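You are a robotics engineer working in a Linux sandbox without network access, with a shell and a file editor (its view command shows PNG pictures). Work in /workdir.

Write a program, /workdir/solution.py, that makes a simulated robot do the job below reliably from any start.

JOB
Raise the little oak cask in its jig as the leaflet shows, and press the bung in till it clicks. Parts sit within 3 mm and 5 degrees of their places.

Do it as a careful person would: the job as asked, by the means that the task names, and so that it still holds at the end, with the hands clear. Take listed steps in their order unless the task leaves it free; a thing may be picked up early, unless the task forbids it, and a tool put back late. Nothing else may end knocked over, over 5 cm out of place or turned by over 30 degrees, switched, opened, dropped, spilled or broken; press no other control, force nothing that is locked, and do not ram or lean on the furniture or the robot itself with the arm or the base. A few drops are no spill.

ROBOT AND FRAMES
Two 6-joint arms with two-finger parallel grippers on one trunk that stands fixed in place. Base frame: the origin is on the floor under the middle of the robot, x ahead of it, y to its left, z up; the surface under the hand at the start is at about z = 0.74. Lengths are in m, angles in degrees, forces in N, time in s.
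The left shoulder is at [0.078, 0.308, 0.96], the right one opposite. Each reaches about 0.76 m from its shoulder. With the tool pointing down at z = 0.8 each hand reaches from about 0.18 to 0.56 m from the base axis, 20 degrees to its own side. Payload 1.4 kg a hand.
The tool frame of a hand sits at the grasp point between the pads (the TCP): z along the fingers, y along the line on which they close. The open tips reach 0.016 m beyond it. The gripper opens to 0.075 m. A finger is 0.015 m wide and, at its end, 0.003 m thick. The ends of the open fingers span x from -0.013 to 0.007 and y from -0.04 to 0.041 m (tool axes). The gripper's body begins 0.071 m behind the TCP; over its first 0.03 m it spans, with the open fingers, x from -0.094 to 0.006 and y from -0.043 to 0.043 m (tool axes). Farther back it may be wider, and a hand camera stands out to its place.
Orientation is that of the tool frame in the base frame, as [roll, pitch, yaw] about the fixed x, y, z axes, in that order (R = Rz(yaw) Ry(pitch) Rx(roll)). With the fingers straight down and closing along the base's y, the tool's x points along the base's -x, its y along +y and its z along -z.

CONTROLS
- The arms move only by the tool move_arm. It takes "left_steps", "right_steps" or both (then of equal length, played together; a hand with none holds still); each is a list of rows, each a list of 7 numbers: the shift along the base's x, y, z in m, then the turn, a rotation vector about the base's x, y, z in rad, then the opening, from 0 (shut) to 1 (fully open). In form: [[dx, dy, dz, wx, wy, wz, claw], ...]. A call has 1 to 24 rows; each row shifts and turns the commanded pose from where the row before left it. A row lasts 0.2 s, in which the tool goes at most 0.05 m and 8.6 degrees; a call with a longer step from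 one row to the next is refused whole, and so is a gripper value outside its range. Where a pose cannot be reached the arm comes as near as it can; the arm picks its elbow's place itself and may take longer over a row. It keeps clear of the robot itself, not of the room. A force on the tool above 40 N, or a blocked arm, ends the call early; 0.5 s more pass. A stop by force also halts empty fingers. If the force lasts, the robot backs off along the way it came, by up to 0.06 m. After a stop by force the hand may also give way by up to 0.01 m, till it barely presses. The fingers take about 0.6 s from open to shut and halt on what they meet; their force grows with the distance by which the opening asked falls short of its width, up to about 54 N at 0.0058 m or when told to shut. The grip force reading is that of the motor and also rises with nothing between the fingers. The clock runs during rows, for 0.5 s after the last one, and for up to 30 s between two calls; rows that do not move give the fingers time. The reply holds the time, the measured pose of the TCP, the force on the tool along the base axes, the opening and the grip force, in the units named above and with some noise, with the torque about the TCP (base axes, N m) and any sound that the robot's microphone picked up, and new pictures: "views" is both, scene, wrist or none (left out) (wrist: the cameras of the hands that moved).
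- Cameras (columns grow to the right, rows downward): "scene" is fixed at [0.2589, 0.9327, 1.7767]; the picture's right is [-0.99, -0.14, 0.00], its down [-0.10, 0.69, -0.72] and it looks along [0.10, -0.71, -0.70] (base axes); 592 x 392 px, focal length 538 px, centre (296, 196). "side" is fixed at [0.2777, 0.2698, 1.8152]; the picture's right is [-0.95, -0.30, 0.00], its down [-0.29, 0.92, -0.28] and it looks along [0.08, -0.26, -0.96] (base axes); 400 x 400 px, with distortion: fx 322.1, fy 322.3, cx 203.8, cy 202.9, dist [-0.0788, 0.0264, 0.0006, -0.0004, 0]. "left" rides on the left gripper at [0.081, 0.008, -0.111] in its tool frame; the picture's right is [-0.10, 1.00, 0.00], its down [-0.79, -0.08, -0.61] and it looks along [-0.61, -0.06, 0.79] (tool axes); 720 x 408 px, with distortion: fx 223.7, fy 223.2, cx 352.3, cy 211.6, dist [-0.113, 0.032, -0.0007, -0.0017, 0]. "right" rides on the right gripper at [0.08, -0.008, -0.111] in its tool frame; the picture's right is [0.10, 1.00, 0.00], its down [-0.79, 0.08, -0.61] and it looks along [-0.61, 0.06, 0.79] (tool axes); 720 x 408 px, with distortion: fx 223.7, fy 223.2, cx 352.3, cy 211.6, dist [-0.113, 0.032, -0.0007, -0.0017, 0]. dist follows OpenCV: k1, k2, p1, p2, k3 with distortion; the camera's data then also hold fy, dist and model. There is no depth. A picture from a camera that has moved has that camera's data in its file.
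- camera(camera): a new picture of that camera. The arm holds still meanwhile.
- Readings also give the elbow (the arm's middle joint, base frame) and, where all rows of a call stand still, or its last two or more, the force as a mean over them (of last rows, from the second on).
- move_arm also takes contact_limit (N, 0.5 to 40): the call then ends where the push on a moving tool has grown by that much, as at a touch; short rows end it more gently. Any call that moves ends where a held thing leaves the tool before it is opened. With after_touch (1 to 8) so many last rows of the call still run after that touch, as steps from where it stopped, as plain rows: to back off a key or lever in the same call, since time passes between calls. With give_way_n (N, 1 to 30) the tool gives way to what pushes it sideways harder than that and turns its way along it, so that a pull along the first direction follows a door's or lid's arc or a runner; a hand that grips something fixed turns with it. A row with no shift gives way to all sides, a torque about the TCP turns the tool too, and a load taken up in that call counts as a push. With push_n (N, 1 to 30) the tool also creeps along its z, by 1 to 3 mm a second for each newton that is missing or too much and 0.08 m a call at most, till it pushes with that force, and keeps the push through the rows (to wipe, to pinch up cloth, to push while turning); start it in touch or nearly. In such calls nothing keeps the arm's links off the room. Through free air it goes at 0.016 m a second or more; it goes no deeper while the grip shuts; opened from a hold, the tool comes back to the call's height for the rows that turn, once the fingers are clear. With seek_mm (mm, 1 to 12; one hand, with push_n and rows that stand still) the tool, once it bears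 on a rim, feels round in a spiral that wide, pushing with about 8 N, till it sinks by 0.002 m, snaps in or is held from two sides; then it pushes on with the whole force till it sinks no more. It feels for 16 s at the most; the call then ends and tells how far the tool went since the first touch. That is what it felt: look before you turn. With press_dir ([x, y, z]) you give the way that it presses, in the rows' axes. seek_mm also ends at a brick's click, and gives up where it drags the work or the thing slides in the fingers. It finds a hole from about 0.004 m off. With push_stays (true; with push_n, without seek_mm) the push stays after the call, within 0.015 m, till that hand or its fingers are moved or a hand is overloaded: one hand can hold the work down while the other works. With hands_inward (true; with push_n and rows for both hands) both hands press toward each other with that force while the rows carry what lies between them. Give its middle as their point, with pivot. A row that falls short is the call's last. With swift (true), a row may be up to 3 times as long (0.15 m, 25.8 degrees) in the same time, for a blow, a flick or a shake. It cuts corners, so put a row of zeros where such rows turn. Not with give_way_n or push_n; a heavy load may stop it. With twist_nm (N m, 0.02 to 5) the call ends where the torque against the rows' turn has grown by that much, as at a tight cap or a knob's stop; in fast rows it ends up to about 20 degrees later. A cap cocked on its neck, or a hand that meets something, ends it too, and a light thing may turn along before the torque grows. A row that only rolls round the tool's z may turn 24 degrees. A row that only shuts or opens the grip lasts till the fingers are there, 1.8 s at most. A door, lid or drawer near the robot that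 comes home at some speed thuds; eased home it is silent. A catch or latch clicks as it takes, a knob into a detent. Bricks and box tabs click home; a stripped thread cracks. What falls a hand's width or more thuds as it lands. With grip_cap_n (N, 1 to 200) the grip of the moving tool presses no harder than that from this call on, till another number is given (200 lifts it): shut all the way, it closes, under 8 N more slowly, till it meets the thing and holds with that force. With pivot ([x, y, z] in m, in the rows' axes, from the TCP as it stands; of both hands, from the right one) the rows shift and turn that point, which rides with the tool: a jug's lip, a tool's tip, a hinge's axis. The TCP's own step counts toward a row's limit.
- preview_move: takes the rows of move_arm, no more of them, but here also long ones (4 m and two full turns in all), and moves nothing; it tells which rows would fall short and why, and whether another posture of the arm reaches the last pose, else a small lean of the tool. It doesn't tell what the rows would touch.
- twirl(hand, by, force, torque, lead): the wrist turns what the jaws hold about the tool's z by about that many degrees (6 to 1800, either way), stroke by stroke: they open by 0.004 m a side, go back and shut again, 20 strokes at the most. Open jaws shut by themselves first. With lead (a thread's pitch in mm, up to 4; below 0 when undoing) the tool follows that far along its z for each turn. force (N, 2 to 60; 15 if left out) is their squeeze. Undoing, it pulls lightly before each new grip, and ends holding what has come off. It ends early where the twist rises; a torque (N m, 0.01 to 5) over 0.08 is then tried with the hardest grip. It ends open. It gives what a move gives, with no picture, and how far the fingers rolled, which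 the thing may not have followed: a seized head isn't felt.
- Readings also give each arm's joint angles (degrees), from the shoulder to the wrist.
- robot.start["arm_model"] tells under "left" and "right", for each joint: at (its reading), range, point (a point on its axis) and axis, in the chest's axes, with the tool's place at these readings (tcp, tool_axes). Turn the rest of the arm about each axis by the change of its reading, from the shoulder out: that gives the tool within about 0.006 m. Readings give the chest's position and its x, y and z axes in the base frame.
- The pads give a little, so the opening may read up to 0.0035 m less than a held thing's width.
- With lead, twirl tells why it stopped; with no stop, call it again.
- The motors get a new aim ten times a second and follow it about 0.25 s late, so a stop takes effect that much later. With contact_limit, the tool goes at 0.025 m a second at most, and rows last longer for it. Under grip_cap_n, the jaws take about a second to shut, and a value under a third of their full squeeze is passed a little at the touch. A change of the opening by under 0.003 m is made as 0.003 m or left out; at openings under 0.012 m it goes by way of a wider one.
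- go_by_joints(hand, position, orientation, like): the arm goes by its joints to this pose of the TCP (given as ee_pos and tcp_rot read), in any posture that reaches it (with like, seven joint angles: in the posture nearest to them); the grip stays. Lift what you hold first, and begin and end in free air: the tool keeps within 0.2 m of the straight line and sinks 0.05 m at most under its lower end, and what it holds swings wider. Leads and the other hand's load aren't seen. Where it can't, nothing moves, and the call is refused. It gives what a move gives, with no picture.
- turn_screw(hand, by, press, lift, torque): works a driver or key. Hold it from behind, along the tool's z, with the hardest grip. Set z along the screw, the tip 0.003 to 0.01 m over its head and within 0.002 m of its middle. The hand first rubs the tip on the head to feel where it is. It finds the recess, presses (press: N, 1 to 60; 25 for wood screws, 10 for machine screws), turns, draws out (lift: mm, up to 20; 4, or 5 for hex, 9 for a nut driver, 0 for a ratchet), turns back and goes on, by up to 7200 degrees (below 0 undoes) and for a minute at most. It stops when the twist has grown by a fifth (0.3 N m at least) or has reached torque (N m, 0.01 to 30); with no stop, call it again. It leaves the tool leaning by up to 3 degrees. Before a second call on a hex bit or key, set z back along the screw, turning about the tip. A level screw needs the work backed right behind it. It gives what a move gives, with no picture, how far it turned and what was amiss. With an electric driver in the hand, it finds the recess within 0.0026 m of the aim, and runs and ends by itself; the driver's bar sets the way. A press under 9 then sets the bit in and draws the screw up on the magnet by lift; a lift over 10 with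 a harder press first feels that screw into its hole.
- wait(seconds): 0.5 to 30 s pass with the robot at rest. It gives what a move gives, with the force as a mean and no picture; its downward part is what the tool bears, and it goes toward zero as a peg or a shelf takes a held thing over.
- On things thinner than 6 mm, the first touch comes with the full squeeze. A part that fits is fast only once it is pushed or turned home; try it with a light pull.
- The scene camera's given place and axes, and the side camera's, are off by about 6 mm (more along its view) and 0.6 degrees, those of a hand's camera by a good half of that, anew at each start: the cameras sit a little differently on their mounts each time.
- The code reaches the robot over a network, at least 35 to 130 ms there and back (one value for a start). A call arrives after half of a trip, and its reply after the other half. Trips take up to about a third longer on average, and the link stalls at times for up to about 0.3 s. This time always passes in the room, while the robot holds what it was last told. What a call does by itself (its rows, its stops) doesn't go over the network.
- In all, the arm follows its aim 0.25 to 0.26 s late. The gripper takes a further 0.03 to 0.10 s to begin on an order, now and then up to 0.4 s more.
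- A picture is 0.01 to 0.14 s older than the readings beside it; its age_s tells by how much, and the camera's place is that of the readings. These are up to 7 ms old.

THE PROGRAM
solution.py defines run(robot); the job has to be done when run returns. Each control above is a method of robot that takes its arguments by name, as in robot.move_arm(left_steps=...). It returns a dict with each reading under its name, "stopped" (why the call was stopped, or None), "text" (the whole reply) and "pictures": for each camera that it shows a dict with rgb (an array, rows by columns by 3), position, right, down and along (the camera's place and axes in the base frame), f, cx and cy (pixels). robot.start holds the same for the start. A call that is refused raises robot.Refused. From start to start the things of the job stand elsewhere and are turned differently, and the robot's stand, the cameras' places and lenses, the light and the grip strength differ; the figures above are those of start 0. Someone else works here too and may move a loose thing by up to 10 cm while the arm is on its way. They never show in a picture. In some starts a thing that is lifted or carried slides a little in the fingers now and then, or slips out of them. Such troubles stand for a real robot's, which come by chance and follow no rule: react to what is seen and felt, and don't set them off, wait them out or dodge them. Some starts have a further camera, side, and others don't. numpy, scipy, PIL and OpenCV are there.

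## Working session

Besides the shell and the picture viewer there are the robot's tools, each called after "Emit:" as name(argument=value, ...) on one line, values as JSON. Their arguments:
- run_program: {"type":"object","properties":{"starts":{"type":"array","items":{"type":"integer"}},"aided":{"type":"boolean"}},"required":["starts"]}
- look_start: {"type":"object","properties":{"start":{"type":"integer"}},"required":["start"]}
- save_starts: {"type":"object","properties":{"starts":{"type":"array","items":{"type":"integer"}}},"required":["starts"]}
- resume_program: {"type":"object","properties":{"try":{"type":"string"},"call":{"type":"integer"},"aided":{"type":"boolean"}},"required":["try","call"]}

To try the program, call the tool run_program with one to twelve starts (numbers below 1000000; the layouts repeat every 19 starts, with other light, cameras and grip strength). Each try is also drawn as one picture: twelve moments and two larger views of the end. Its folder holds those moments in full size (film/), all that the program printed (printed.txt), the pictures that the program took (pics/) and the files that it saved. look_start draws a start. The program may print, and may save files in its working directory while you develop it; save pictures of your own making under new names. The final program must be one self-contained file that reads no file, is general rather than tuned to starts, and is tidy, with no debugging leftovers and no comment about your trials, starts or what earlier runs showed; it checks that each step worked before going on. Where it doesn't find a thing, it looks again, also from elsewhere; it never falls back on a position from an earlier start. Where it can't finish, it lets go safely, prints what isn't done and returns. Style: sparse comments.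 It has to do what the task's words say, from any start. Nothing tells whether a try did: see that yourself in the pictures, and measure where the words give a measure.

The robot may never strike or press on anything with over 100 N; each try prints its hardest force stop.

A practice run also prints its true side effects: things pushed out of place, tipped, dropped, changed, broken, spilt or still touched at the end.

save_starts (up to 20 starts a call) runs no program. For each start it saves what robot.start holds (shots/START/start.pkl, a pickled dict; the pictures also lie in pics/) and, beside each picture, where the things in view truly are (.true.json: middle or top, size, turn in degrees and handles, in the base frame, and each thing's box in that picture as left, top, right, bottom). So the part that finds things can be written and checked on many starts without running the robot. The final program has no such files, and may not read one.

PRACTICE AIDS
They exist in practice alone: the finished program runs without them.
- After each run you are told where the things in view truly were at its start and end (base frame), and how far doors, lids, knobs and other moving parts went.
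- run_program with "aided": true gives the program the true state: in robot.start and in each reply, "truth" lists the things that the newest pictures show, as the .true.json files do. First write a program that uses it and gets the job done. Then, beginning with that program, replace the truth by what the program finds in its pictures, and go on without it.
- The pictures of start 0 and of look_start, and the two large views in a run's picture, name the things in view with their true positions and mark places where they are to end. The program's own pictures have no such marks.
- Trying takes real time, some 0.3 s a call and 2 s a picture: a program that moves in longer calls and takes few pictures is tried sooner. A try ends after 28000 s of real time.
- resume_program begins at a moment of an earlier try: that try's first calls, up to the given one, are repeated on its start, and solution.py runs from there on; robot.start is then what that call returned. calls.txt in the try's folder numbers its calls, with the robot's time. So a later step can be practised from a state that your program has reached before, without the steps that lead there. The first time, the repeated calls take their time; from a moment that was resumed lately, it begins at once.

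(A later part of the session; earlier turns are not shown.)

```bash
cd /workdir; cat src/c_arm.py src/g_hand.py src/k_grip.py src/z_run.py
```

```text
OPEN = 0.075
MASSES = np.array([1.0, 0.45, 0.4, 0.6])
# For each joint, in degrees and degrees per N m of load: its lag in motion, the kick that frees it, and its droop.
FRICTION = np.array([(0.33, 0.46, 0.49, 0.51, 0.55, 0.54), (0, 0.11, 0.09, 0.65, 1.36, 0)])
STICTION = np.array([(0.35, -0.2, 0.8, 1.0, 1.15, 1.1), (0, 0.3, 0.2, 1.0, 2.4, 0)])
DROOP = np.array([0, 0.04, 0.07, 0.11, 0.9, 0])
# Its free play, how far it goes for a degree of kick beyond that, and the scatter of such a step.
PLAY = np.array([0.175, 0.075, 0.01, 0.03, 0.1, 0.07])
GAIN = np.array([1, 0.7, 0.6, 0.5, 0.57, 0.57])
SCATTER = np.array([0.1, 0.13, 0.25, 0.14, 0.07, 0.08])
# How closely it comes to rest where it should.
RESTING = np.array([0.15, 0.27, 0.45, 0.42, 0.2, 0.2])


class Halted(Exception):
    """The robot ended a call early."""


class Arm:
    """One arm, driven in joint space so that the joints' friction and play can be made up for."""

    def __init__(self, robot, name):
        self.robot, self.name = robot, name
        self.chain = Chain(robot.start['arm_model'][name], pose(robot.start['chest position']))
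        self.aim, self.doubt, self.mate = self.reading(robot.start), np.zeros((6, 6)), None
        self.q = self.motor = self.angles(robot.start)
        self.reply, self.width, self.opening = robot.start, robot.start[name + '_width'], OPEN
        self.lag, self.kick = np.zeros((2, 6)), np.zeros((2, 6))
        self.heard, self.lost = '', False

    def reading(self, reply):
        return pose(reply[self.name + '_ee_pos'], turn('xyz', reply[self.name + '_tcp_rot']))

    def angles(self, reply):
        """The motors' angles, refined by the reading of the tool's pose."""
        q, noise = np.array(reply[self.name + '_joint angles'])[Chain.USED], spread(0.17, 0.04)
        miss, J = gap(self.chain.fk(q), self.reading(reply)), self.chain.jacobian(q) / noise[:, None]
        return q + np.linalg.solve(J.T @ J + np.eye(6) / 0.035 ** 2, J.T @ (miss / noise))

    def read(self, reply):
        self.reply, self.width = reply, reply[self.name + '_width']
        before, self.motor = self.motor, self.angles(reply)
        moved = np.where(np.abs(self.motor - before) > 0.08, self.motor - before, 0)
        self.q = self.motor + np.clip(self.q - before - moved, -PLAY, PLAY)

    def call(self, rows, **options):
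        rows = [[*np.array(v, float).tolist(), float(self.opening / OPEN)] for v in rows]
        reply = self.robot.move_arm(**{self.name + '_steps': rows}, **options)
        self.read(reply)
        self.heard += reply.get('heard') or ''
        if reply['stopped']:
            self.lost |= 'left the tool' in reply['stopped']
            self.mate.read(reply)
            self.mate.forget()
        if reply['stopped'] or 'out of reach' in reply['text']:
            self.forget()
            raise Halted(reply['stopped'] or 'a pose was out of reach')

    def forget(self):
        """A stop leaves the commanded pose at about the measured one."""
        self.aim, self.doubt = self.reading(self.reply), np.diag(spread(2, 0.4) ** 2)

    def recall(self, miss, moved):
        """Where the joints come to rest tells where the commanded pose really is."""
        H = inv(self.chain.jacobian(self.q))[moved]
        gain = self.doubt @ H.T @ inv(H @ self.doubt @ H.T + np.diag(RESTING[moved] ** 2))
        self.aim, self.doubt = nudge(self.aim, gain @ miss[moved]), self.doubt - gain @ H @ self.doubt

    def send(self, aims, **options):
        rows = []
        aims = np.clip(aims, *(self.chain.range + (0.3, -0.3)).T)
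        aims[:, 2] = np.maximum(aims[:, 2], 22)
        for T in self.chain.fk(aims):
            v = gap(self.aim, T)
            for left in range(int(max(norm(v[:3]) / 0.048, norm(v[3:]) / 0.145)) + 1, 0, -1):
                v = gap(self.aim, T) / left
                # The robot takes rows to 0.1 mm and 0.01 degrees.
                rows.append(np.r_[v[:3].round(4), np.radians(np.degrees(v[3:]).round(2))])
                self.aim = nudge(self.aim, rows[-1])
        for part in np.array_split(rows, (len(rows) + 23) // 24):
            self.call(part, **options)

    def torque(self, q):
        """Rough torque of the arm's own weight about each joint."""
        T, p, axes = self.chain.frames(q)
        wrist = apply(T, self.chain.wrist)
        middles = np.array([(p[2] + p[3]) / 2, (p[3] + wrist) / 2, wrist, apply(T, (-0.04, 0, -0.1))])
        carried = np.arange(6)[:, None] <= np.arange(2, 6)
        levers = ((middles - p[:, None]) * (MASSES * carried)[..., None]).sum(1)
        return (np.cross(levers, (0, 0, -9.81)) * axes).sum(1)

    def lead(self, q, way=0, table=FRICTION):
        """How far the aim has to be ahead of each motor to move it this way, or to leave it at ease."""
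        load = self.torque(q)
        return way * (table[0] + table[1] * np.abs(load)) - DROOP * load

    def follow(self, path, rest=3, **options):
        """Goes along joint angles, one for each row, leading every joint by its lag."""
        aims, last, begun, way = [], self.q, self.q, np.zeros(6)
        for q in path:
            now = np.where(np.abs(q - last) > 0.02, np.sign(q - last), way)
            begun, way = np.where(now == way, begun, last), now
            side = (way > 0).astype(int), np.arange(6)
            lead = self.lead(q, way) + np.where(way == 0, self.motor - self.q, way * PLAY + self.lag[side])
            aims += [q + lead] if aims else [last + lead, q + lead]
            last = q
        self.send(aims + aims[-1:] * rest, **options)
        moved = (self.motor - begun) * way > 0.5
        self.q = np.where(moved, self.motor - way * PLAY, self.q)
        if rest and np.abs(last - self.q).max() < 2.5:
            self.recall(self.q - last, moved)
        if rest and np.abs(last - self.q).max() < 1.2:
            self.lag[side] += 0.06 * moved * (last - self.q)

    def tap(self, change):
        """Small steps of some joints, each by a kick that lasts one row."""
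        way, before = np.sign(change), self.motor
        side = (way > 0).astype(int), np.arange(6)
        goal = np.where(way == 0, before, self.q + change + way * PLAY)
        size = np.abs(goal - before)
        kick = before + self.lead(goal, way, STICTION) + way * (size / GAIN + self.kick[side])
        rest = goal + self.lead(goal)
        rest[0] = kick[0]
        self.send([kick, rest, rest])
        self.kick *= 0.98
        self.kick[side] += np.abs(way) * np.clip(0.5 * (size - (self.motor - before) * way), -0.15, 0.15)
        self.kick = np.clip(self.kick, -0.4, 0.7)

    def relax(self):
        self.send([self.motor + self.lead(self.motor)])

    def fingers(self, opening, **options):
        self.opening = min(opening, OPEN)
        self.call(np.zeros((2, 6)), **options)

    def clicked(self):
        return 'snap' in self.heard or 'click' in self.heard

    def photo(self):
        self.call(np.zeros((1, 6)), views='wrist')
        return Picture(self.reply['pictures'][self.name])
SAG = np.array([0, 0.04, 0, 0.22, 0.18, 0])
LONGEST_TAP = np.array([1, 0.8, 0.9, 1, 1.2, 1.5])
STIFFNESS, LONGEST_LEAD, WRIST_LEAD = np.radians([80, 80, 80, 10, 10, 10]), 10.5, 8.5
SLOP = np.array([0.09, 0.07, 0.07, 0.1, 0.08, 0.1])


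class Hand(Arm):
    """An arm whose true place is learnt from its camera: joint offsets, sag, its stand and the camera's seat."""

    def __init__(self, robot, name, est):
        super().__init__(robot, name)
        self.est, self.held, self.fumbles = est, None, 0
        self.mount = inv(self.aim) @ camera_pose(robot.start['pictures'][name])
        self.offset, self.sag, self.slop, self.stand, self.tip, self.seat = (est.add(np.array(sigma)) for sigma in (
            [0.6, 0.9, 0.6, 3, 1.5, 3], [0, 0.04, 0.06, 0.15, 0.12, 0], SLOP,
            spread([13, 4, 5], [0.3, 0.8, 0]), spread(1, 0), spread(2.6, 0.3)))
        cube = apply(self.mount, box((-0.012, 0.012), (-0.012, 0.012), (-0.024, 0)))
        self.body = BODY + [Solid(cube)]

    def read(self, reply):
        before = self.motor
        super().read(reply)
        moved = np.maximum(np.abs(self.motor - before) - 0.1, 0)
        self.est.fade(self.slop, np.exp(-moved / 15 - moved.sum() / 60 - 0.01), SLOP)

    def errors(self):
        """What is to be added to the joint angles, and the poses that go before and after the chain."""
        x, foot = self.est.x, pose(self.chain.point[0])
        angles = x[self.offset] + x[self.slop] + (SAG + x[self.sag]) * self.torque(self.q)
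        return angles, foot @ twist(x[self.stand]) @ inv(foot), twist(x[self.tip])

    def tool(self, q=None):
        angles, before, after = self.errors()
        return before @ self.chain.fk((self.q if q is None else q) + angles) @ after

    T = property(tool)

    def solve(self, T):
        angles, before, after = self.errors()
        return self.chain.ik(inv(before) @ T @ inv(after)) - angles

    def camera(self):
        return self.tool() @ self.mount @ twist(self.est.x[self.seat])

    def motion(self):
        """How the tool moves with each estimated value."""
        J, T = np.zeros((6, len(self.est.x))), self.tool()
        angles, before, _ = self.errors()
        joints = at_origin(before[:3, 3]) @ both(before[:3, :3]) @ self.chain.jacobian(self.q + angles, np.zeros(3))
        J[:, self.offset] = J[:, self.slop] = joints
        J[:, self.sag] = joints * self.torque(self.q)
        J[:, self.stand], J[:, self.tip] = at_origin(self.chain.point[0]), at_origin(T[:3, 3]) @ both(T[:3, :3])
        return J

    def camera_motion(self):
        J, T = self.motion(), self.camera()
        J[:, self.seat] = at_origin(T[:3, 3]) @ both(T[:3, :3])
        return J

    def through(self, *poses, step=0.008, **options):
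        """Goes along straight lines from pose to pose, in rows of about that length."""
        path = []
        for a, b in zip((self.tool(),) + poses, poses):
            v = gap(a, b)
            path += list(self.solve(nudge(a, v * eased(int(max(norm(v[:3]) / step, norm(v[3:]) / 0.04)) + 2)[:, None])))
        if self.chain.margin(np.array(path)).min() < 0.3:
            raise Halted('a pose was out of reach')
        self.follow(path, **options)

    def rise(self, height):
        """Goes straight up, tipping the tool away from the shoulder as far as the arm's reach calls for."""
        side = np.cross(self.T[:3, 3] - self.chain.point[0], (0, 0, 1))
        tools = nudge(raised(self.T, height), np.outer(np.radians(range(0, 25, 2)), np.r_[0, 0, 0, side / norm(side)]))
        q = self.solve(tools)
        self.through(tools[np.argmax((self.chain.margin(q) > 1) & (q[:, 2] > 28))])

    def bear(self, posture, at, force):
        """Presses down at a point: the shoulder drives, and the other joints keep their posture and take their share.

        What is too much for the wrist is taken off it by pushing a little ahead as well.
        """
        angles, before, _ = self.errors()
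        leads = np.degrees(self.chain.jacobian(self.q + angles, apply(inv(before), at))[:3]) / STIFFNESS
        share, ahead = -force * leads[2], (at - self.chain.point[0])[:2] @ leads[:2]
        share -= ahead / ahead[3] * max(share[3] - WRIST_LEAD, 0)
        shoulder = np.eye(6)[1]
        aim = np.where(shoulder, self.motor, posture) + self.lead(self.motor, shoulder * (force > 0)) + share
        self.send([np.clip(aim, self.motor - LONGEST_LEAD, self.motor + LONGEST_LEAD)] * 3)

    def trim(self, goal, weights, at=np.eye(4), tries=7):
        """Taps the joints till the weighted miss of a frame that rides with the tool is below one.

        Returns the number of taps.
        """
        choices = (np.arange(1, 64)[:, None] >> np.arange(6)) & 1
        for taps in range(tries):
            miss = gap(self.T @ at, goal)
            if norm(miss[:3]) > 0.014 or norm(miss[3:]) > np.radians(4):
                self.through(goal @ inv(at))
                return taps + 1
            miss = weights @ miss
            J = weights @ self.chain.jacobian(self.q, (self.chain.fk(self.q) @ at)[:3, 3])
            A = J * choices[:, None]
            steps = np.linalg.solve(A.transpose(0, 2, 1) @ A + 0.2 * np.eye(6), (miss @ A)[..., None])[..., 0]
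            scatter = choices * (SCATTER + 0.15 * np.abs(steps)) * norm(J, axis=0)
            left = norm(miss - steps @ J.T, axis=1)
            cost = np.where(left < 0.75 * norm(miss), left ** 2 + 0.5 * (scatter ** 2).sum(1), np.inf)
            if norm(miss) < 1 or cost.min() == np.inf:
                return taps
            step = steps[cost.argmin()] * choices[cost.argmin()]
            self.tap(step / max(np.abs(step / LONGEST_TAP).max(), 1))
        return tries


def eased(count):
    t = np.linspace(0, 1, count + 1)[1:]
    return 0.5 * t + 0.5 * t * t * (3 - 2 * t)
class Ways:
    """Ways out of a seat: for each, a few poses of the thing from seated to free, and its drawback."""

    def __init__(self, poses, drawback=0):
        self.poses, self.drawback = np.array(poses), np.zeros(len(poses)) + drawback


def spins(*yaws):
    return [pose(R=turn('z', yaw)) for yaw in yaws]


def level_ways(poses, *heights):
    return Ways([[raised(T, h * MM) for h in heights] for T in poses])


def within(T, shift_mm, turn_deg):
    """Weights that make a miss of the given size along the axes of T count as one."""
    return both(T[:3, :3].T) / spread(shift_mm, turn_deg)[:, None]


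def offset(seat, T):
    """Shift in mm and turn in degrees of a pose against its seat, along the seat's axes."""
    return gap(np.eye(4), inv(seat) @ T) / spread(1, 1)


def slant(seat, T):
    return np.degrees(np.arccos(min(seat[:3, 2] @ T[:3, 2], 1)))


def footing(thing):
    """The pose that a thing has in the fingers; they level a fallen one, and draw a racked stave upright."""
    T = thing.T
    level = pose((*T[:2, 3], TABLE_Z), turn('z', bearing(T)))
    if thing.kind in FALLEN:
        return level
    lean = offset(level, T)[4]
    return T @ pose(R=turn('y', -lean)) if thing.kind == 'stave' and 2 < abs(lean) < 15 else T


class Hold:
    """How a kind of thing is held: the possible tool poses on it, the opening to come with, and the squeeze.

    The fingers may be leeway mm off in height, and go up to reserve mm deeper once they have lost such a thing.
    """

    def __init__(self, grips, drawback, opening, width, force, leeway=2, reserve=0):
        self.grips, self.drawback, self.leeway, self.reserve = np.array(grips), np.array(drawback), leeway, reserve
        self.opening, self.width, self.force = opening * MM, width * MM, force


class Handler(Mover):
    """Takes things up, sets them down and presses on them."""

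    def effort(self, hand, seat, ways, grips, opening, points):
        """For each grip, the strain of the best of the ways, and which way that is."""
        cost = self.strain(hand, (seat @ ways.poses)[:, :, None] @ grips, opening, points).max(1)
        cost += ways.drawback[:, None]
        return cost.min(0), cost.argmin(0)

    def settle(self, hand, goal, tolerance, things, rounds=3):
        """Looks and trims till the held thing, or else the tool, is at goal()."""
        for turns in range(rounds + 1):
            self.watch(hand, *things)
            if turns == rounds or not hand.trim(goal(), tolerance, hand.held.local if hand.held else np.eye(4)):
                return

    def convey(self, hand, T):
        """Moves the held thing straight to a pose."""
        hand.through(T @ inv(hand.held.local))
        if norm(gap(hand.held.T, T)[:3]) > 0.013:
            raise Setback('something is in the way')

    def lower(self, hand, goal, stairs, things=()):
        """Brings the held thing down to goal(stair) stair by stair, setting it right on each."""
        thing = hand.held
        for stair, tolerance, rounds in stairs:
            if norm(gap(thing.T, goal(stair))[:3]) > 0.014:
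                self.convey(hand, goal(stair))
            self.settle(hand, lambda: goal(stair), within(goal(stair), tolerance, [1.3, 1.3, 2]), things, rounds)
            note('stair', stair, offset(goal(stair), thing.T), thing.seen)
            self.make_sure(hand)

    def shut(self, hand, thing, hold, force):
        hand.relax()
        hand.held, hand.hold, hand.lost = thing, hold, False
        hand.fingers(0, grip_cap_n=force)
        hand.fingers(0)

    def take(self, hand, thing, way, grip, hold):
        """Grips a thing and lifts it along a way."""
        grip = raised(grip, -min(1.5 * hand.fumbles, hold.reserve) * MM)
        hand.opening = min(hold.opening + 2 * norm(((footing(thing) - thing.T) @ grip)[:3, 3]), OPEN)
        self.travel(hand, footing(thing) @ way[2] @ grip)
        self.watch(hand, thing)
        if thing.hidden:
            self.view(hand, thing.T[:3, 3], 0.2, 85)
            self.watch(hand, thing)
            self.travel(hand, footing(thing) @ way[2] @ grip)
        there = thing.seen > 0.4
        for T, tolerance, rounds in (way[1], [4, 4, 6], 1), (way[0], [1.8, 1.8, hold.leeway], 3):
            if not there:
                hand.through(footing(thing) @ way[2] @ grip)
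                self.seek(hand, thing, thing.T[:3, 3])
                raise Setback('it has been moved')
            hand.through(footing(thing) @ T @ grip)
            self.settle(hand, lambda: footing(thing) @ T @ grip, within(thing.T, tolerance, 2.5), [thing], rounds)
            there = thing.seen > 0.4 or thing.hidden
        home = thing.home = footing(thing)
        miss = offset(hand.T, home @ way[0] @ grip) * [1, 0, 1, 0, 1, 0]
        if norm(miss[:3]) > 2 + hold.leeway:
            hand.through(home @ way[2] @ grip)
            raise Setback('the fingers do not get to their place')
        self.shut(hand, thing, hold, hold.force)
        note('grip', thing.kind, miss, hand.width)
        thing.put(hand.T @ twist(miss * spread(1, 1)) @ inv(grip), np.zeros(6), hand)
        thing.shake(spread([1.5, 0.7, 1], [1.5, 1.5, 2]))
        if not self.grips(hand):
            raise Setback('the fingers have missed it')
        lifted = home @ way[1] @ inv(thing.local)
        for _ in range(3):
            hand.through(lifted)
            self.check(hand)
            firm = offset(thing.T, hand.T)[2] - grip[2, 3] / MM < 1.5 + hold.leeway
            if firm and offset(home @ way[1], thing.T)[2] > -12:
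                hand.through(home @ way[2] @ inv(thing.local))
                return
            note('jam', firm, offset(home, thing.T))
            if not firm:
                break
            # It is cocked: bring its top back over its foot.
            lifted = pose(-thing.T[:3, 2] * (1, 1, 0) * grip[2, 3]) @ lifted
        hand.through(home @ way[0] @ inv(thing.local))
        self.release(hand, spread(2, 2))
        hand.through(home @ way[2] @ grip)
        raise Setback('it is jammed, or barely in the fingers')

    def check(self, hand):
        thing = hand.held
        thing.shake(spread(0.5, 1))
        self.watch(hand)
        note('held', thing.kind, thing.seen, thing.shown, hand.width, gap(np.eye(4), inv(thing.local)) / spread(1, 1))
        self.make_sure(hand)

    def grips(self, hand):
        return not hand.lost and abs(hand.width - hand.hold.width) < 0.0035

    def holds(self, hand):
        return self.grips(hand) and (hand.held.seen > 0.35 or hand.held.hidden)

    def make_sure(self, hand):
        if not self.holds(hand):
            raise Setback('it is not in the fingers as it should be')

    def release(self, hand, sigma):
        thing = hand.held
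        for _ in range(3):
            with suppress(Halted):
                hand.relax()
                hand.fingers(hand.hold.opening)
                break
        hand.held = None
        thing.put(thing.T, sigma, follows=thing.motion())

    def touch(self, spot, yaws, things):
        """Sets the shut fingertips just above a spot, given by spot(), and returns the hand."""
        tips = np.array([grasp(np.zeros(3), yaw, lean, 0) for yaw, lean in box(yaws, range(15, 66, 5))])
        ways, hands = level_ways(spins(0), 5, 30), [h for h in (self.left, self.right) if not h.held]
        cost = np.array([self.effort(h, pose(spot()), ways, tips, 0, self.obstacles())[0] for h in hands])
        if cost.min() == np.inf:
            raise Failed('a part that has to be pressed is out of reach')
        hand, tip = hands[cost.min(1).argmin()], tips[cost.min(0).argmin()]
        note('touch', hand.name, cost.min(), np.degrees(np.arccos(-tip[2, 2])))
        self.park(hand.mate)
        hand.fingers(0, grip_cap_n=54)
        self.travel(hand, raised(pose(spot()), 0.025) @ tip)
        self.watch(hand, *things)
        hand.through(raised(pose(spot()), 0.006) @ tip)
        self.settle(hand, lambda: raised(pose(spot()), 0.003) @ tip, within(np.eye(4), [1, 1, 2.5], 4), things, 2)
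        return hand
def run(robot):
    job, left = Cooper(robot), list(STEPS)
    try:
        job.attempt(Cooper.take_stock, 'kit')
        while left:
            job.fit(*left[0])
            del left[0]
        print('The cask is raised, and the bung is home.')
    except Exception as trouble:
        print(f'Stopped: {trouble}. Not done: {", ".join(label(name) for _, name in left)}.')
    job.withdraw()
```

```bash
cd /workdir; cat src/j_move.py src/i_bench.py; cat exp/bung.py exp/weak.py exp/devrun.py; cat t44.py; cat go.sh mk.py final.py
```

```text
ROOM = 0.018


def grasp(top, yaw, lean, depth):
    """Tool pose with the pads centred on the point top and reaching that far below it."""
    outline = finger_outline(0)
    corners = np.r_[outline[2::-1, 0], outline[:3, 1]] @ downward(0, lean).T
    edge = np.vstack([np.linspace(a, b, 30) for a, b in zip(corners, corners[1:])])
    level = edge[:, 2].min() + depth
    touching = edge[edge[:, 2] <= level, 0]
    return pose(top, turn('z', yaw)) @ pose((-(touching.min() + touching.max()) / 2, 0, -level), downward(0, lean))


class Mover(Bench):
    """Plans and makes the moves through free air."""

    def obstacles(self, but=None):
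        return crust([t for t in self.things if t is not but and not t.held])

    def strain(self, hand, tools, width, points, tight=0.005):
        """How awkward each tool pose is: near the end of the arm's reach or near things. Infinite if it cannot be."""
        shape, tools = tools.shape[:-2], tools.reshape(-1, 4, 4)
        q = hand.solve(tools)
        slack = np.nan_to_num([(hand.chain.margin(q) - 2) / 10, (q[:, 2] - 26) / 28, (78 - abs(q[:, 4] - 90)) / 25,
                               q[:, 0] * 0 + 1, q[:, 0] * 0 + 1], nan=-1)
        ok = slack.min(0) > 0
        if ok.any():
            slack[3, ok] = clearance(finger_solids(width), tools[ok], points, tight) / tight
            slack[4, ok] = (clearance(hand.body, tools[ok], points, 0.02) - 0.004) / 0.014
        cost = (np.maximum(1 - slack, 0) ** 2).sum(0) + 0.05 * ((q[:, 4] - 90) ** 2 + 0.3 * q[:, 5] ** 2) / 50 ** 2
        return np.where(slack.min(0) > 0, cost, np.inf).reshape(shape)

    def route(self, hand, goal):
        """Postures to pass through so that the hand and its load keep clear of everything."""
        solids = hand.body + finger_solids(max(hand.width, hand.opening))
        if hand.held:
            solids.append(Solid(apply(hand.held.local, hand.held.mesh.dots)))
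        points, other = self.obstacles(), hand.mate
        bones, ends, rng = skeleton(other.chain, other.q), np.array([hand.q, goal]), np.random.default_rng(0)

        def room(path):
            apart = cdist(skeleton(hand.chain, path).reshape(-1, 3), bones).reshape(len(path), -1).min(1)
            return np.minimum(clearance(solids, hand.tool(path), points, ROOM + 0.002, TABLE_Z + 0.022), apart - 0.11)

        def free(a, b, wanted):
            path = between(a, b, 1.5)
            need = (at_ends - 0.002 + 0.0007 * np.abs(path[:, None] - ends).max(2)).min(1)
            return (room(path) > np.minimum(need, wanted)).all()

        def exits(q, wanted):
            moves = rng.uniform(-1, 1, (300, 6)) * [0.09, 0.08, 0.08, 0.25, 0.25, 0.25] + [-0.06, 0, 0.07, 0, 0, 0]
            tools = nudge(hand.tool(q), moves * rng.uniform(0.15, 1.5, (300, 1)))
            near = hand.solve(tools)
            near = np.r_[[q], near[(hand.chain.margin(near) > 3) & (near[:, 2] > 26) & (tools[:, 0, 3] > 0.24)][:90]]
            return near[room(near) > wanted][:30]

        at_ends = room(ends)
        for wanted in ROOM, 0.7 * ROOM, 0.45 * ROOM:
            if free(*ends, wanted):
                return ends
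            nodes = np.vstack([ends] + [exits(q, wanted) for q in ends])
            length, tried = cdist(*[nodes * [2, 2, 1.5, 1, 1, 0.5]] * 2) + 8, np.eye(len(nodes), dtype=bool)
            for _ in range(400):
                way, before = [1], dijkstra(length, indices=0, return_predecessors=True)[1]
                while way[0] > 0:
                    way.insert(0, before[way[0]])
                if way[0] < 0:
                    break
                for a, b in zip(way, way[1:]):
                    if not (tried[a, b] or free(nodes[a], nodes[b], wanted)):
                        length[a, b] = length[b, a] = np.inf
                        break
                    tried[a, b] = True
                else:
                    return nodes[way]
        raise Halted('no clear way')

    def travel(self, hand, T, **options):
        goal = hand.solve(T)
        if hand.chain.margin(goal) < 1:
            raise Halted('a pose was out of reach')
        way, path = self.route(hand, goal), []
        for a, b in zip(way, way[1:]):
            if np.abs(b - a).max() > 0:
                length = norm(np.diff(hand.tool(between(a, b, 3))[:, :3, 3], axis=0), axis=1).sum()
                path += list(a + (b - a) * eased(int(max(length / 0.028, np.abs(b - a).max() / 5.5)) + 3)[:, None])
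        if path:
            hand.follow(path, **options)

    def park(self, hand):
        shoulder = hand.chain.point[0]
        T = pose(shoulder + (0.25, 0.4 * shoulder[1], 0.1), downward(60 * shoulder[1], 12))
        if norm(gap(hand.tool(), T)[:3]) > 0.05:
            self.travel(hand, T, rest=0)

    def view(self, hand, at, distance, elevation, turn_by=0):
        """Goes to where the hand's camera has a clear sight of a point, from about that direction."""
        heading = turn_by + 90 * (at[1] - hand.chain.point[0, 1])
        options = box(range(-90, 91, 10), range(35, 86, 5), (12, 20, 28), np.array([0.85, 1, 1.15]) * distance)
        eyes = [pose(at - d * downward(h, 90 - e)[:, 2], downward(h, 90 - e - up)) for h, e, up, d in options]
        tools = np.array(eyes) @ pose(-hand.mount[:3, 3])
        wanted = (((options - (heading, elevation, 20, distance)) / (60, 25, 25, 0.4 * distance)) ** 2).sum(1)
        cost = wanted + self.strain(hand, tools, OPEN, self.obstacles(), 0.025)
        self.travel(hand, tools[cost.argmin()])

    def inspect(self, hand, x, y, distance, turn_by, elevation):
        self.view(hand, np.array([x, y, TABLE_Z]), distance, elevation, turn_by)
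        self.scan(hand, hand.photo(), y)

    def survey(self, kinds, thorough=False):
        """Looks the table over till these kinds are all found, from other sides where the first looks do not do."""
        for hand in self.left, self.right:
            self.park(hand)
        for turn_by, elevation, x in (0, 62, 0.45), (20, 72, 0.5), (-20, 60, 0.4), (0, 80, 0.58):
            for hand, places in (self.right, (-0.06, -0.26, -0.44)), (self.left, (0.02, 0.18, 0.33)):
                for y in places:
                    if thorough or self.missing(kinds):
                        self.inspect(hand, x, y, 0.42, turn_by, elevation)
                self.park(hand)
            thorough = False
        if self.missing(kinds):
            raise Failed('could not find: ' + ', '.join(self.missing(kinds)))

    def seek(self, hand, thing, near):
        """Finds a thing again that may no longer be where it was, looking first near that point."""
        if thing.kind == 'stave':
            self.view(hand, thing.T[:3, 3] + (0, 0, 0.06), 0.3, 50)
            self.watch(hand, thing)
            if thing.seen > 0.6:
                return
        self.things.remove(thing)
        self.lost = FALLEN.get(thing.kind, [thing.kind])[0]
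        close = 0.2 if self.lost == 'bung' else 0.36
        for distance, turn_by, elevation in (close, 0, 68), (0.36, 25, 60), (0.36, -25, 75):
            if self.missing([self.lost]):
                self.inspect(hand, *near[:2], distance, turn_by, elevation)
        if self.missing([self.lost]):
            self.survey([self.lost])
KIT = {'jig': 1, 'rack': 2, 'head': 1, 'bottom': 1, 'small hoop': 2, 'large hoop': 2, 'bung': 1, 'stave': 9}
LOOSE = ('head', 'bottom', 'small hoop', 'large hoop', 'bung', *FALLEN)
YAWS = {'jig': range(-40, 50, 20), 'rack': (-3, 0, 3), 'stave on its back': range(0, 180, 6),
        'stave on its face': range(0, 180, 6), 'bung on its side': range(0, 360, 15)}


def rib_turn(picture, camera, T):
    """The turn that lines the bottom up with the way its rib and grain run in the picture."""
    span = np.arange(-27, 28) * MM
    X = box(span, span, [0.026]).reshape(len(span), len(span), 3)
    gx, gy = np.gradient(sample(picture.tone, picture.lens.pixels(apply(inv(camera) @ T, X)))[..., 0])
    return np.angle(((gx + 1j * gy) ** 2)[norm(X[..., :2], axis=2) < 0.027].sum(), deg=True) / 2


def in_sight(picture, camera, thing):
    """Whether the thing lies in the picture and shows a fair part of its outline."""
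    inside = picture.lens.inside(picture.lens.pixels(apply(inv(camera) @ thing.T, thing.mesh.dots)), 2)
    alone = Scene(picture.lens, camera, [(thing.mesh, thing.T)]).outline(0)
    return inside.mean() > 0.8 and thing.shown > max(0.4 * len(alone['X']), 10)


def gone(picture, camera, thing):
    """Whether a thing is not there though the camera looks well down on its place."""
    sight = (camera - thing.T)[:3, 3]
    return thing.seen < 0.3 and sight[2] > 0.7 * norm(sight) and in_sight(picture, camera, thing)


class Failed(Exception):
    """The job cannot go on."""


class Awkward(Failed):
    """No grip suits both the place where a part lies and the one where it is to go."""


class Setback(Exception):
    """A step has not worked out, but may be tried again."""


class Bench:
    """Both hands and all things on the table, as far as they are known."""

    def __init__(self, robot):
        self.est, self.things, self.lost = Filter(), [], None
        self.left, self.right = Hand(robot, 'left', self.est), Hand(robot, 'right', self.est)
        self.left.mate, self.right.mate = self.right, self.left

    def all(self, kind):
        return [thing for thing in self.things if thing.kind == kind]

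    def hiding(self, hand, things=()):
        return [Fingers(hand), Fingers(hand.mate)] + [t for t in self.things if t not in things]

    def look(self, hand, rough=False):
        """Takes a picture and brings everything in it up to date."""
        picture = hand.photo()
        self.update(hand, picture, self.things, rough)
        return picture

    def watch(self, hand, *things):
        """Looks, allowing that these things, and what the hand holds, may have moved."""
        things = [t for t in (hand.held,) + things if t]
        for thing in things:
            thing.stir()
        picture = self.look(hand)
        for thing in things:
            if thing.seen < 0.65 and thing.shown > 15:
                self.regain(hand, picture, thing, spread([3, 0.7, 3], [2, 4, 2]) if thing.held else spread(2, 3))
        return picture

    def regain(self, hand, picture, thing, sigma):
        """Takes it that a thing has moved by about that much, if this explains the picture better."""
        saved = self.est.x.copy(), self.est.P.copy(), thing.seen, thing.shown
        thing.shake(sigma)
        self.update(hand, picture, [thing], rough=True)
        if thing.seen < max(saved[2] + 0.1, 0.45) or thing.shown < 0.6 * saved[3]:
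            self.est.x, self.est.P, thing.seen, thing.shown = saved
        else:
            note('regained', thing.kind, saved[2], thing.seen, (self.est.x - saved[0])[thing.at] / spread(1, 1))

    def update(self, hand, picture, things, rough=False):
        align(self.est, hand, picture, things, self.hiding(hand, things), rough)

    def vacant(self, kind, mesh, T):
        """Whether a thing could lie there, given the others on the table; a fallen one may lie across a loose one."""
        own = ConvexHull(apply(T, mesh.dots)[:, :2])
        for other in self.things:
            if not (other.held or kind in FALLEN and other.kind in LOOSE):
                inside = (apply(other.T, other.mesh.dots)[:, :2] @ own.equations[:, :2].T + own.equations[:, 2]).max(1)
                if inside.min() < -0.012 or norm((other.T - T)[:2, 3]) < 0.04:
                    return False
        return True

    def candidates(self, picture, camera, kind, y):
        """The three likeliest poses of a thing of that kind on a stretch of the table, each after its merit."""
        mesh, height = STOCKED if kind == 'rack' else MESH[kind], TABLE_Z + JIG_HEIGHT * (kind == 'jig')
        tiles = box(np.arange(-1.5, 1 if 'stave' in kind else 2), (-1, 0, 1), [0]) * 0.11 + (0.47, y, height)
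        found = sorted((hunt(picture, camera, mesh, pose(tile, turn('z', yaw)), 0.055)
                        for tile in tiles for yaw in YAWS.get(kind, [0])), key=lambda f: -f[0])
        for T in [T for merit, T in found if merit > 0.33 and self.vacant(kind, mesh, T)][:3]:
            yaws = range(-8, 9, 2) if kind in YAWS else [rib_turn(picture, camera, T) if kind == 'bottom' else 0]
            yield max((hunt(picture, camera, mesh, T @ pose(R=turn('z', yaw)), 0.004, 0.001, 200) for yaw in yaws),
                      key=lambda f: f[0])

    def find(self, hand, picture, forms, y):
        """Looks for a thing in any of these forms on the stretch of the table about y."""
        found = [(merit, kind, T) for kind in forms for merit, T in self.candidates(picture, hand.camera(), kind, y)]
        note('candidates', ['%.2f %s %d %d %d' % (m, k[-4:], *T[:2, 3] * 1000, bearing(T)) for m, k, T in found] if self.lost else '')
        for _, kind, T in sorted(found, key=lambda f: -f[0]):
            options = [('long rack', PITCH / 2), ('long rack', -PITCH / 2), ('short rack', 0)]
            for name, shift in options if kind == 'rack' else [(kind, 0)]:
                saved = self.est.x.copy(), self.est.P.copy()
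                new = self.suppose(name, T @ pose((0, shift, 0)))
                self.update(hand, picture, new + self.things)
                in_view = all(in_sight(picture, hand.camera(), t) for t in new)
                if in_view and min(t.seen for t in new) > (0.45 if kind == 'rack' else 0.6):
                    self.things += new
                    return True
                self.est.x, self.est.P = saved
                if not in_view:
                    break
        return False

    def suppose(self, kind, T):
        askew = 3 * (kind in FALLEN)
        things = [Thing(self.est, kind, T, spread([40, 40, askew], [askew, askew, 5]))]
        for slot in SLOTS.get(kind, []):
            things.append(Thing(self.est, 'stave', T @ slot, np.zeros(6)))
            things[-1].put(T @ slot, spread([1, 1, 0.2], [0.3, 0.6, 2]), follows=things[0].motion())
        return things

    def missing(self, kinds=KIT):
        return [kind for kind in kinds if sum(kind in t.kind for t in self.things) < KIT[kind]]

    def scan(self, hand, picture, y):
        """Adds the parts of the kit that a picture shows."""
        align(self.est, hand, picture, [Fingers(hand)], rough=True)
        if self.things:
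            self.update(hand, picture, self.things, rough=True)
            self.things = [t for t in self.things
                           if t.kind not in LOOSE or t.carrier or not gone(picture, hand.camera(), t)]
        for kind in self.missing():
            forms = [kind] * (kind != 'stave') + [form for form in FALLEN if FALLEN[form][0] == kind == self.lost]
            while kind in self.missing() and self.find(hand, picture, forms, y):
                pass
            if not self.things:
                return
# practice only: head in the jig, bung in the head
SEATS['head']=0;STAIRS['head']=[(48,[2,2,5],1),(17,[1,1,3],2)]
STEPS=[(Cooper.lay,'head'),(Cooper.stop,'bung')]
# practice only: the first hard presses are made to fail
_press=Cooper.press;WEAK=[0];_clicked=Arm.clicked
def press(self,hand,posture,forces):
    if len(forces)>4:
        WEAK[0]+=1
        if WEAK[0]<=FAILS: forces=(6,8,10)
    _press(self,hand,posture,forces)
Cooper.press=press;FAILS=2
import pickle,time,sys,types,traceback,os
np.set_printoptions(precision=1,suppress=True,linewidth=250)
LOG=[];NOTE=[];SHOTS=[];BASE=[0]
RESUME=None;UNTIL=99
def note(*a):
    NOTE.append((BASE[0]+len(LOG),)+a);open('notes.txt','a').write(' '.join([str(BASE[0]+len(LOG))]+['%.4g'%v if isinstance(v,float) else str(v) for v in a])+'\n')
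def logged(robot):
    def wrap_(f):
        def g(**k):
            r=f(**k);LOG.append((k,{a:b for a,b in r.items() if a not in('pictures','text') }));return r
        return g
    robot.move_arm=wrap_(robot.move_arm)
_update=Bench.update
def update(self,hand,picture,things,rough=False):
    _update(self,hand,picture,things,rough)
    SHOTS.append((BASE[0]+len(LOG),hand.name,hand.camera(),hand.tool(),hand.width,[(t.kind,t.T,t.seen,t.shown,t.held) for t in self.things+[t for t in things if t not in self.things]]))
Bench.update=update
_tap=Arm.tap;TAPS=[]
def tap(self,change):
    q,m=self.q,self.motor;_tap(self,change);TAPS.append((BASE[0]+len(LOG),self.name,q,change,self.q-q,self.motor-m))
Arm.tap=tap
_regain=Bench.regain
def regain(self,hand,picture,thing,sigma):
    _regain(self,hand,picture,thing,sigma)
    SHOTS.append((BASE[0]+len(LOG),hand.name,hand.camera(),hand.tool(),hand.width,[(t.kind,t.T,t.seen,t.shown,t.held) for t in self.things]))
Bench.regain=regain
class Un(pickle.Unpickler):
    def find_class(s,m,n): return globals()[n] if n in globals() and m.split('.')[0] not in('numpy','builtins','scipy') else super().find_class(m,n)
    def persistent_load(s,k): return s.robot if k=='robot' else s.robot.start if k=='reply' else MESH[k]
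def save(job,robot,name):
    if not hasattr(sys.modules.get(__name__),'Cooper'): sys.modules[__name__]=types.SimpleNamespace(**globals())
    class P(pickle.Pickler):
        def persistent_id(s,o):
            if o is robot: return 'robot'
            if o is job.left.reply or o is job.right.reply: return 'reply'
            if isinstance(o,Mesh): return next((k for k,m in MESH.items() if m is o),None)
    P(open(name,'wb')).dump((BASE[0]+len(LOG),job))
def run(robot):
    logged(robot);first=0
    if RESUME:
        u=Un(open(f'/workdir/runs/{RESUME[0]}/state{RESUME[1]}.pkl','rb'));u.robot=robot;BASE[0],job=u.load();first=RESUME[1]
    else: job=Cooper(robot)
    try:
        for k,(f,a) in enumerate([(job.attempt,(Cooper.take_stock,'kit'))]+[(job.fit,s) for s in STEPS]):
            if first<=k<UNTIL:
                save(job,robot,f'state{k}.pkl');note('STEP',k,a[1:2],round(time.process_time()));f(*a)
            elif k==UNTIL: save(job,robot,f'state{k}.pkl');note('STEP',k)
    except Exception as e:
        save(job,robot,'state99.pkl');note('FAIL',repr(e),[(f.name,f.lineno) for f in traceback.extract_tb(e.__traceback__)][1:]);print(k,repr(e))
    finally:
        if UNTIL==99: job.withdraw()
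        pickle.dump((SHOTS,LOG,NOTE),open('log.pkl','wb'));pickle.dump(TAPS,open('taps.pkl','wb'))
from see import *
np.set_printoptions(precision=1,suppress=True,linewidth=220)
for d in sorted(sum((glob.glob(f'runs/{r}*') for r in sys.argv[1:]),[])):
    S,L,N=pickle.load(open(d+'/log.pkl','rb'));print(d);P=[]
    a=[n[0] for n in N if n[1]=='STEP' and n[3:4]==(('bung',),)][0]
    for n in N:
        if n[0]<a: continue
        if n[1]=='press': P.append(n);continue
        if P:
            u=polar(1,P[0][5][0]);v=polar(1,P[0][5][0]+90)
            print('   ',P[0][0],'press',P[-1][2],P[-1][6],'Fz',P[-1][3][2],'q4',np.array([p[5][3]-P[0][5][3] for p in P[1:]]),'ahead',np.array([u@(p[4]-P[0][4]) for p in P[1:]]),'side %.1f dz %.1f'%(v@(P[-1][4]-P[0][4]),(P[-1][4]-P[0][4])[2]));P=[]
        if n[1] in('bung','erect'): print(n[0],n[1],n[2],'%.2f %.2f'%n[3:5],*n[5:])
        if n[1]=='regrip': print(n[0],n[1],n[2],n[4][:5],'%.2f'%n[5],n[6])
        if n[1]=='setback' and 'clicked' not in n[2]: print(*n)
        if n[1]=='plan': print(n[:4],n[7])
#!/bin/bash
# go.sh [UNTIL] [run step]
python3 mk.py abcdefghijklmnopq exp/devrun.py
[ -n "$1" ] && sed -i "s/UNTIL=99/UNTIL=$1/" solution.py
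[ -n "$2" ] && sed -i "s/RESUME=None/RESUME=('$2',$3)/" solution.py && grep "STEP $3\b" runs/$2/notes.txt
python3 -c "import ast;ast.parse(open('solution.py').read())"
import sys,glob
# mk.py letters extra files...
fs=[f for f in sorted(glob.glob('src/*.py')) if f[4] in sys.argv[1]]+sys.argv[2:]
open('solution.py','w').write('\n\n'.join(open(f).read() for f in fs))
# builds the final solution.py: no notes
import ast,glob,sys
src='\n\n'.join(open(f).read() for f in sorted(glob.glob('src/*.py')))
lines=src.split('\n');drop=set()
def dev(n):
    return isinstance(n,ast.Expr) and isinstance(n.value,ast.Call) and ast.unparse(n.value.func) in('note','self.leans') or isinstance(n,ast.FunctionDef) and n.name=='leans'
for node in ast.walk(ast.parse(src)):
    for field in('body','orelse'):
        b=getattr(node,field,None)
        if isinstance(b,list):
            for n in b:
                if dev(n): drop|=set(range(n.lineno-1,n.end_lineno+isinstance(n,ast.FunctionDef)))
            if b and all(map(dev,b)) and not dev(node):
                assert field=='orelse',b[0].lineno
                drop.add(b[0].lineno-2)
out='\n'.join(l for i,l in enumerate(lines) if i not in drop)
ast.parse(out);assert 'note(' not in out
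open(sys.argv[1] if sys.argv[1:] else 'solution.py','w').write(out)
print(len(out.split('\n')),'lines; longest',max(map(len,out.split('\n'))))
```

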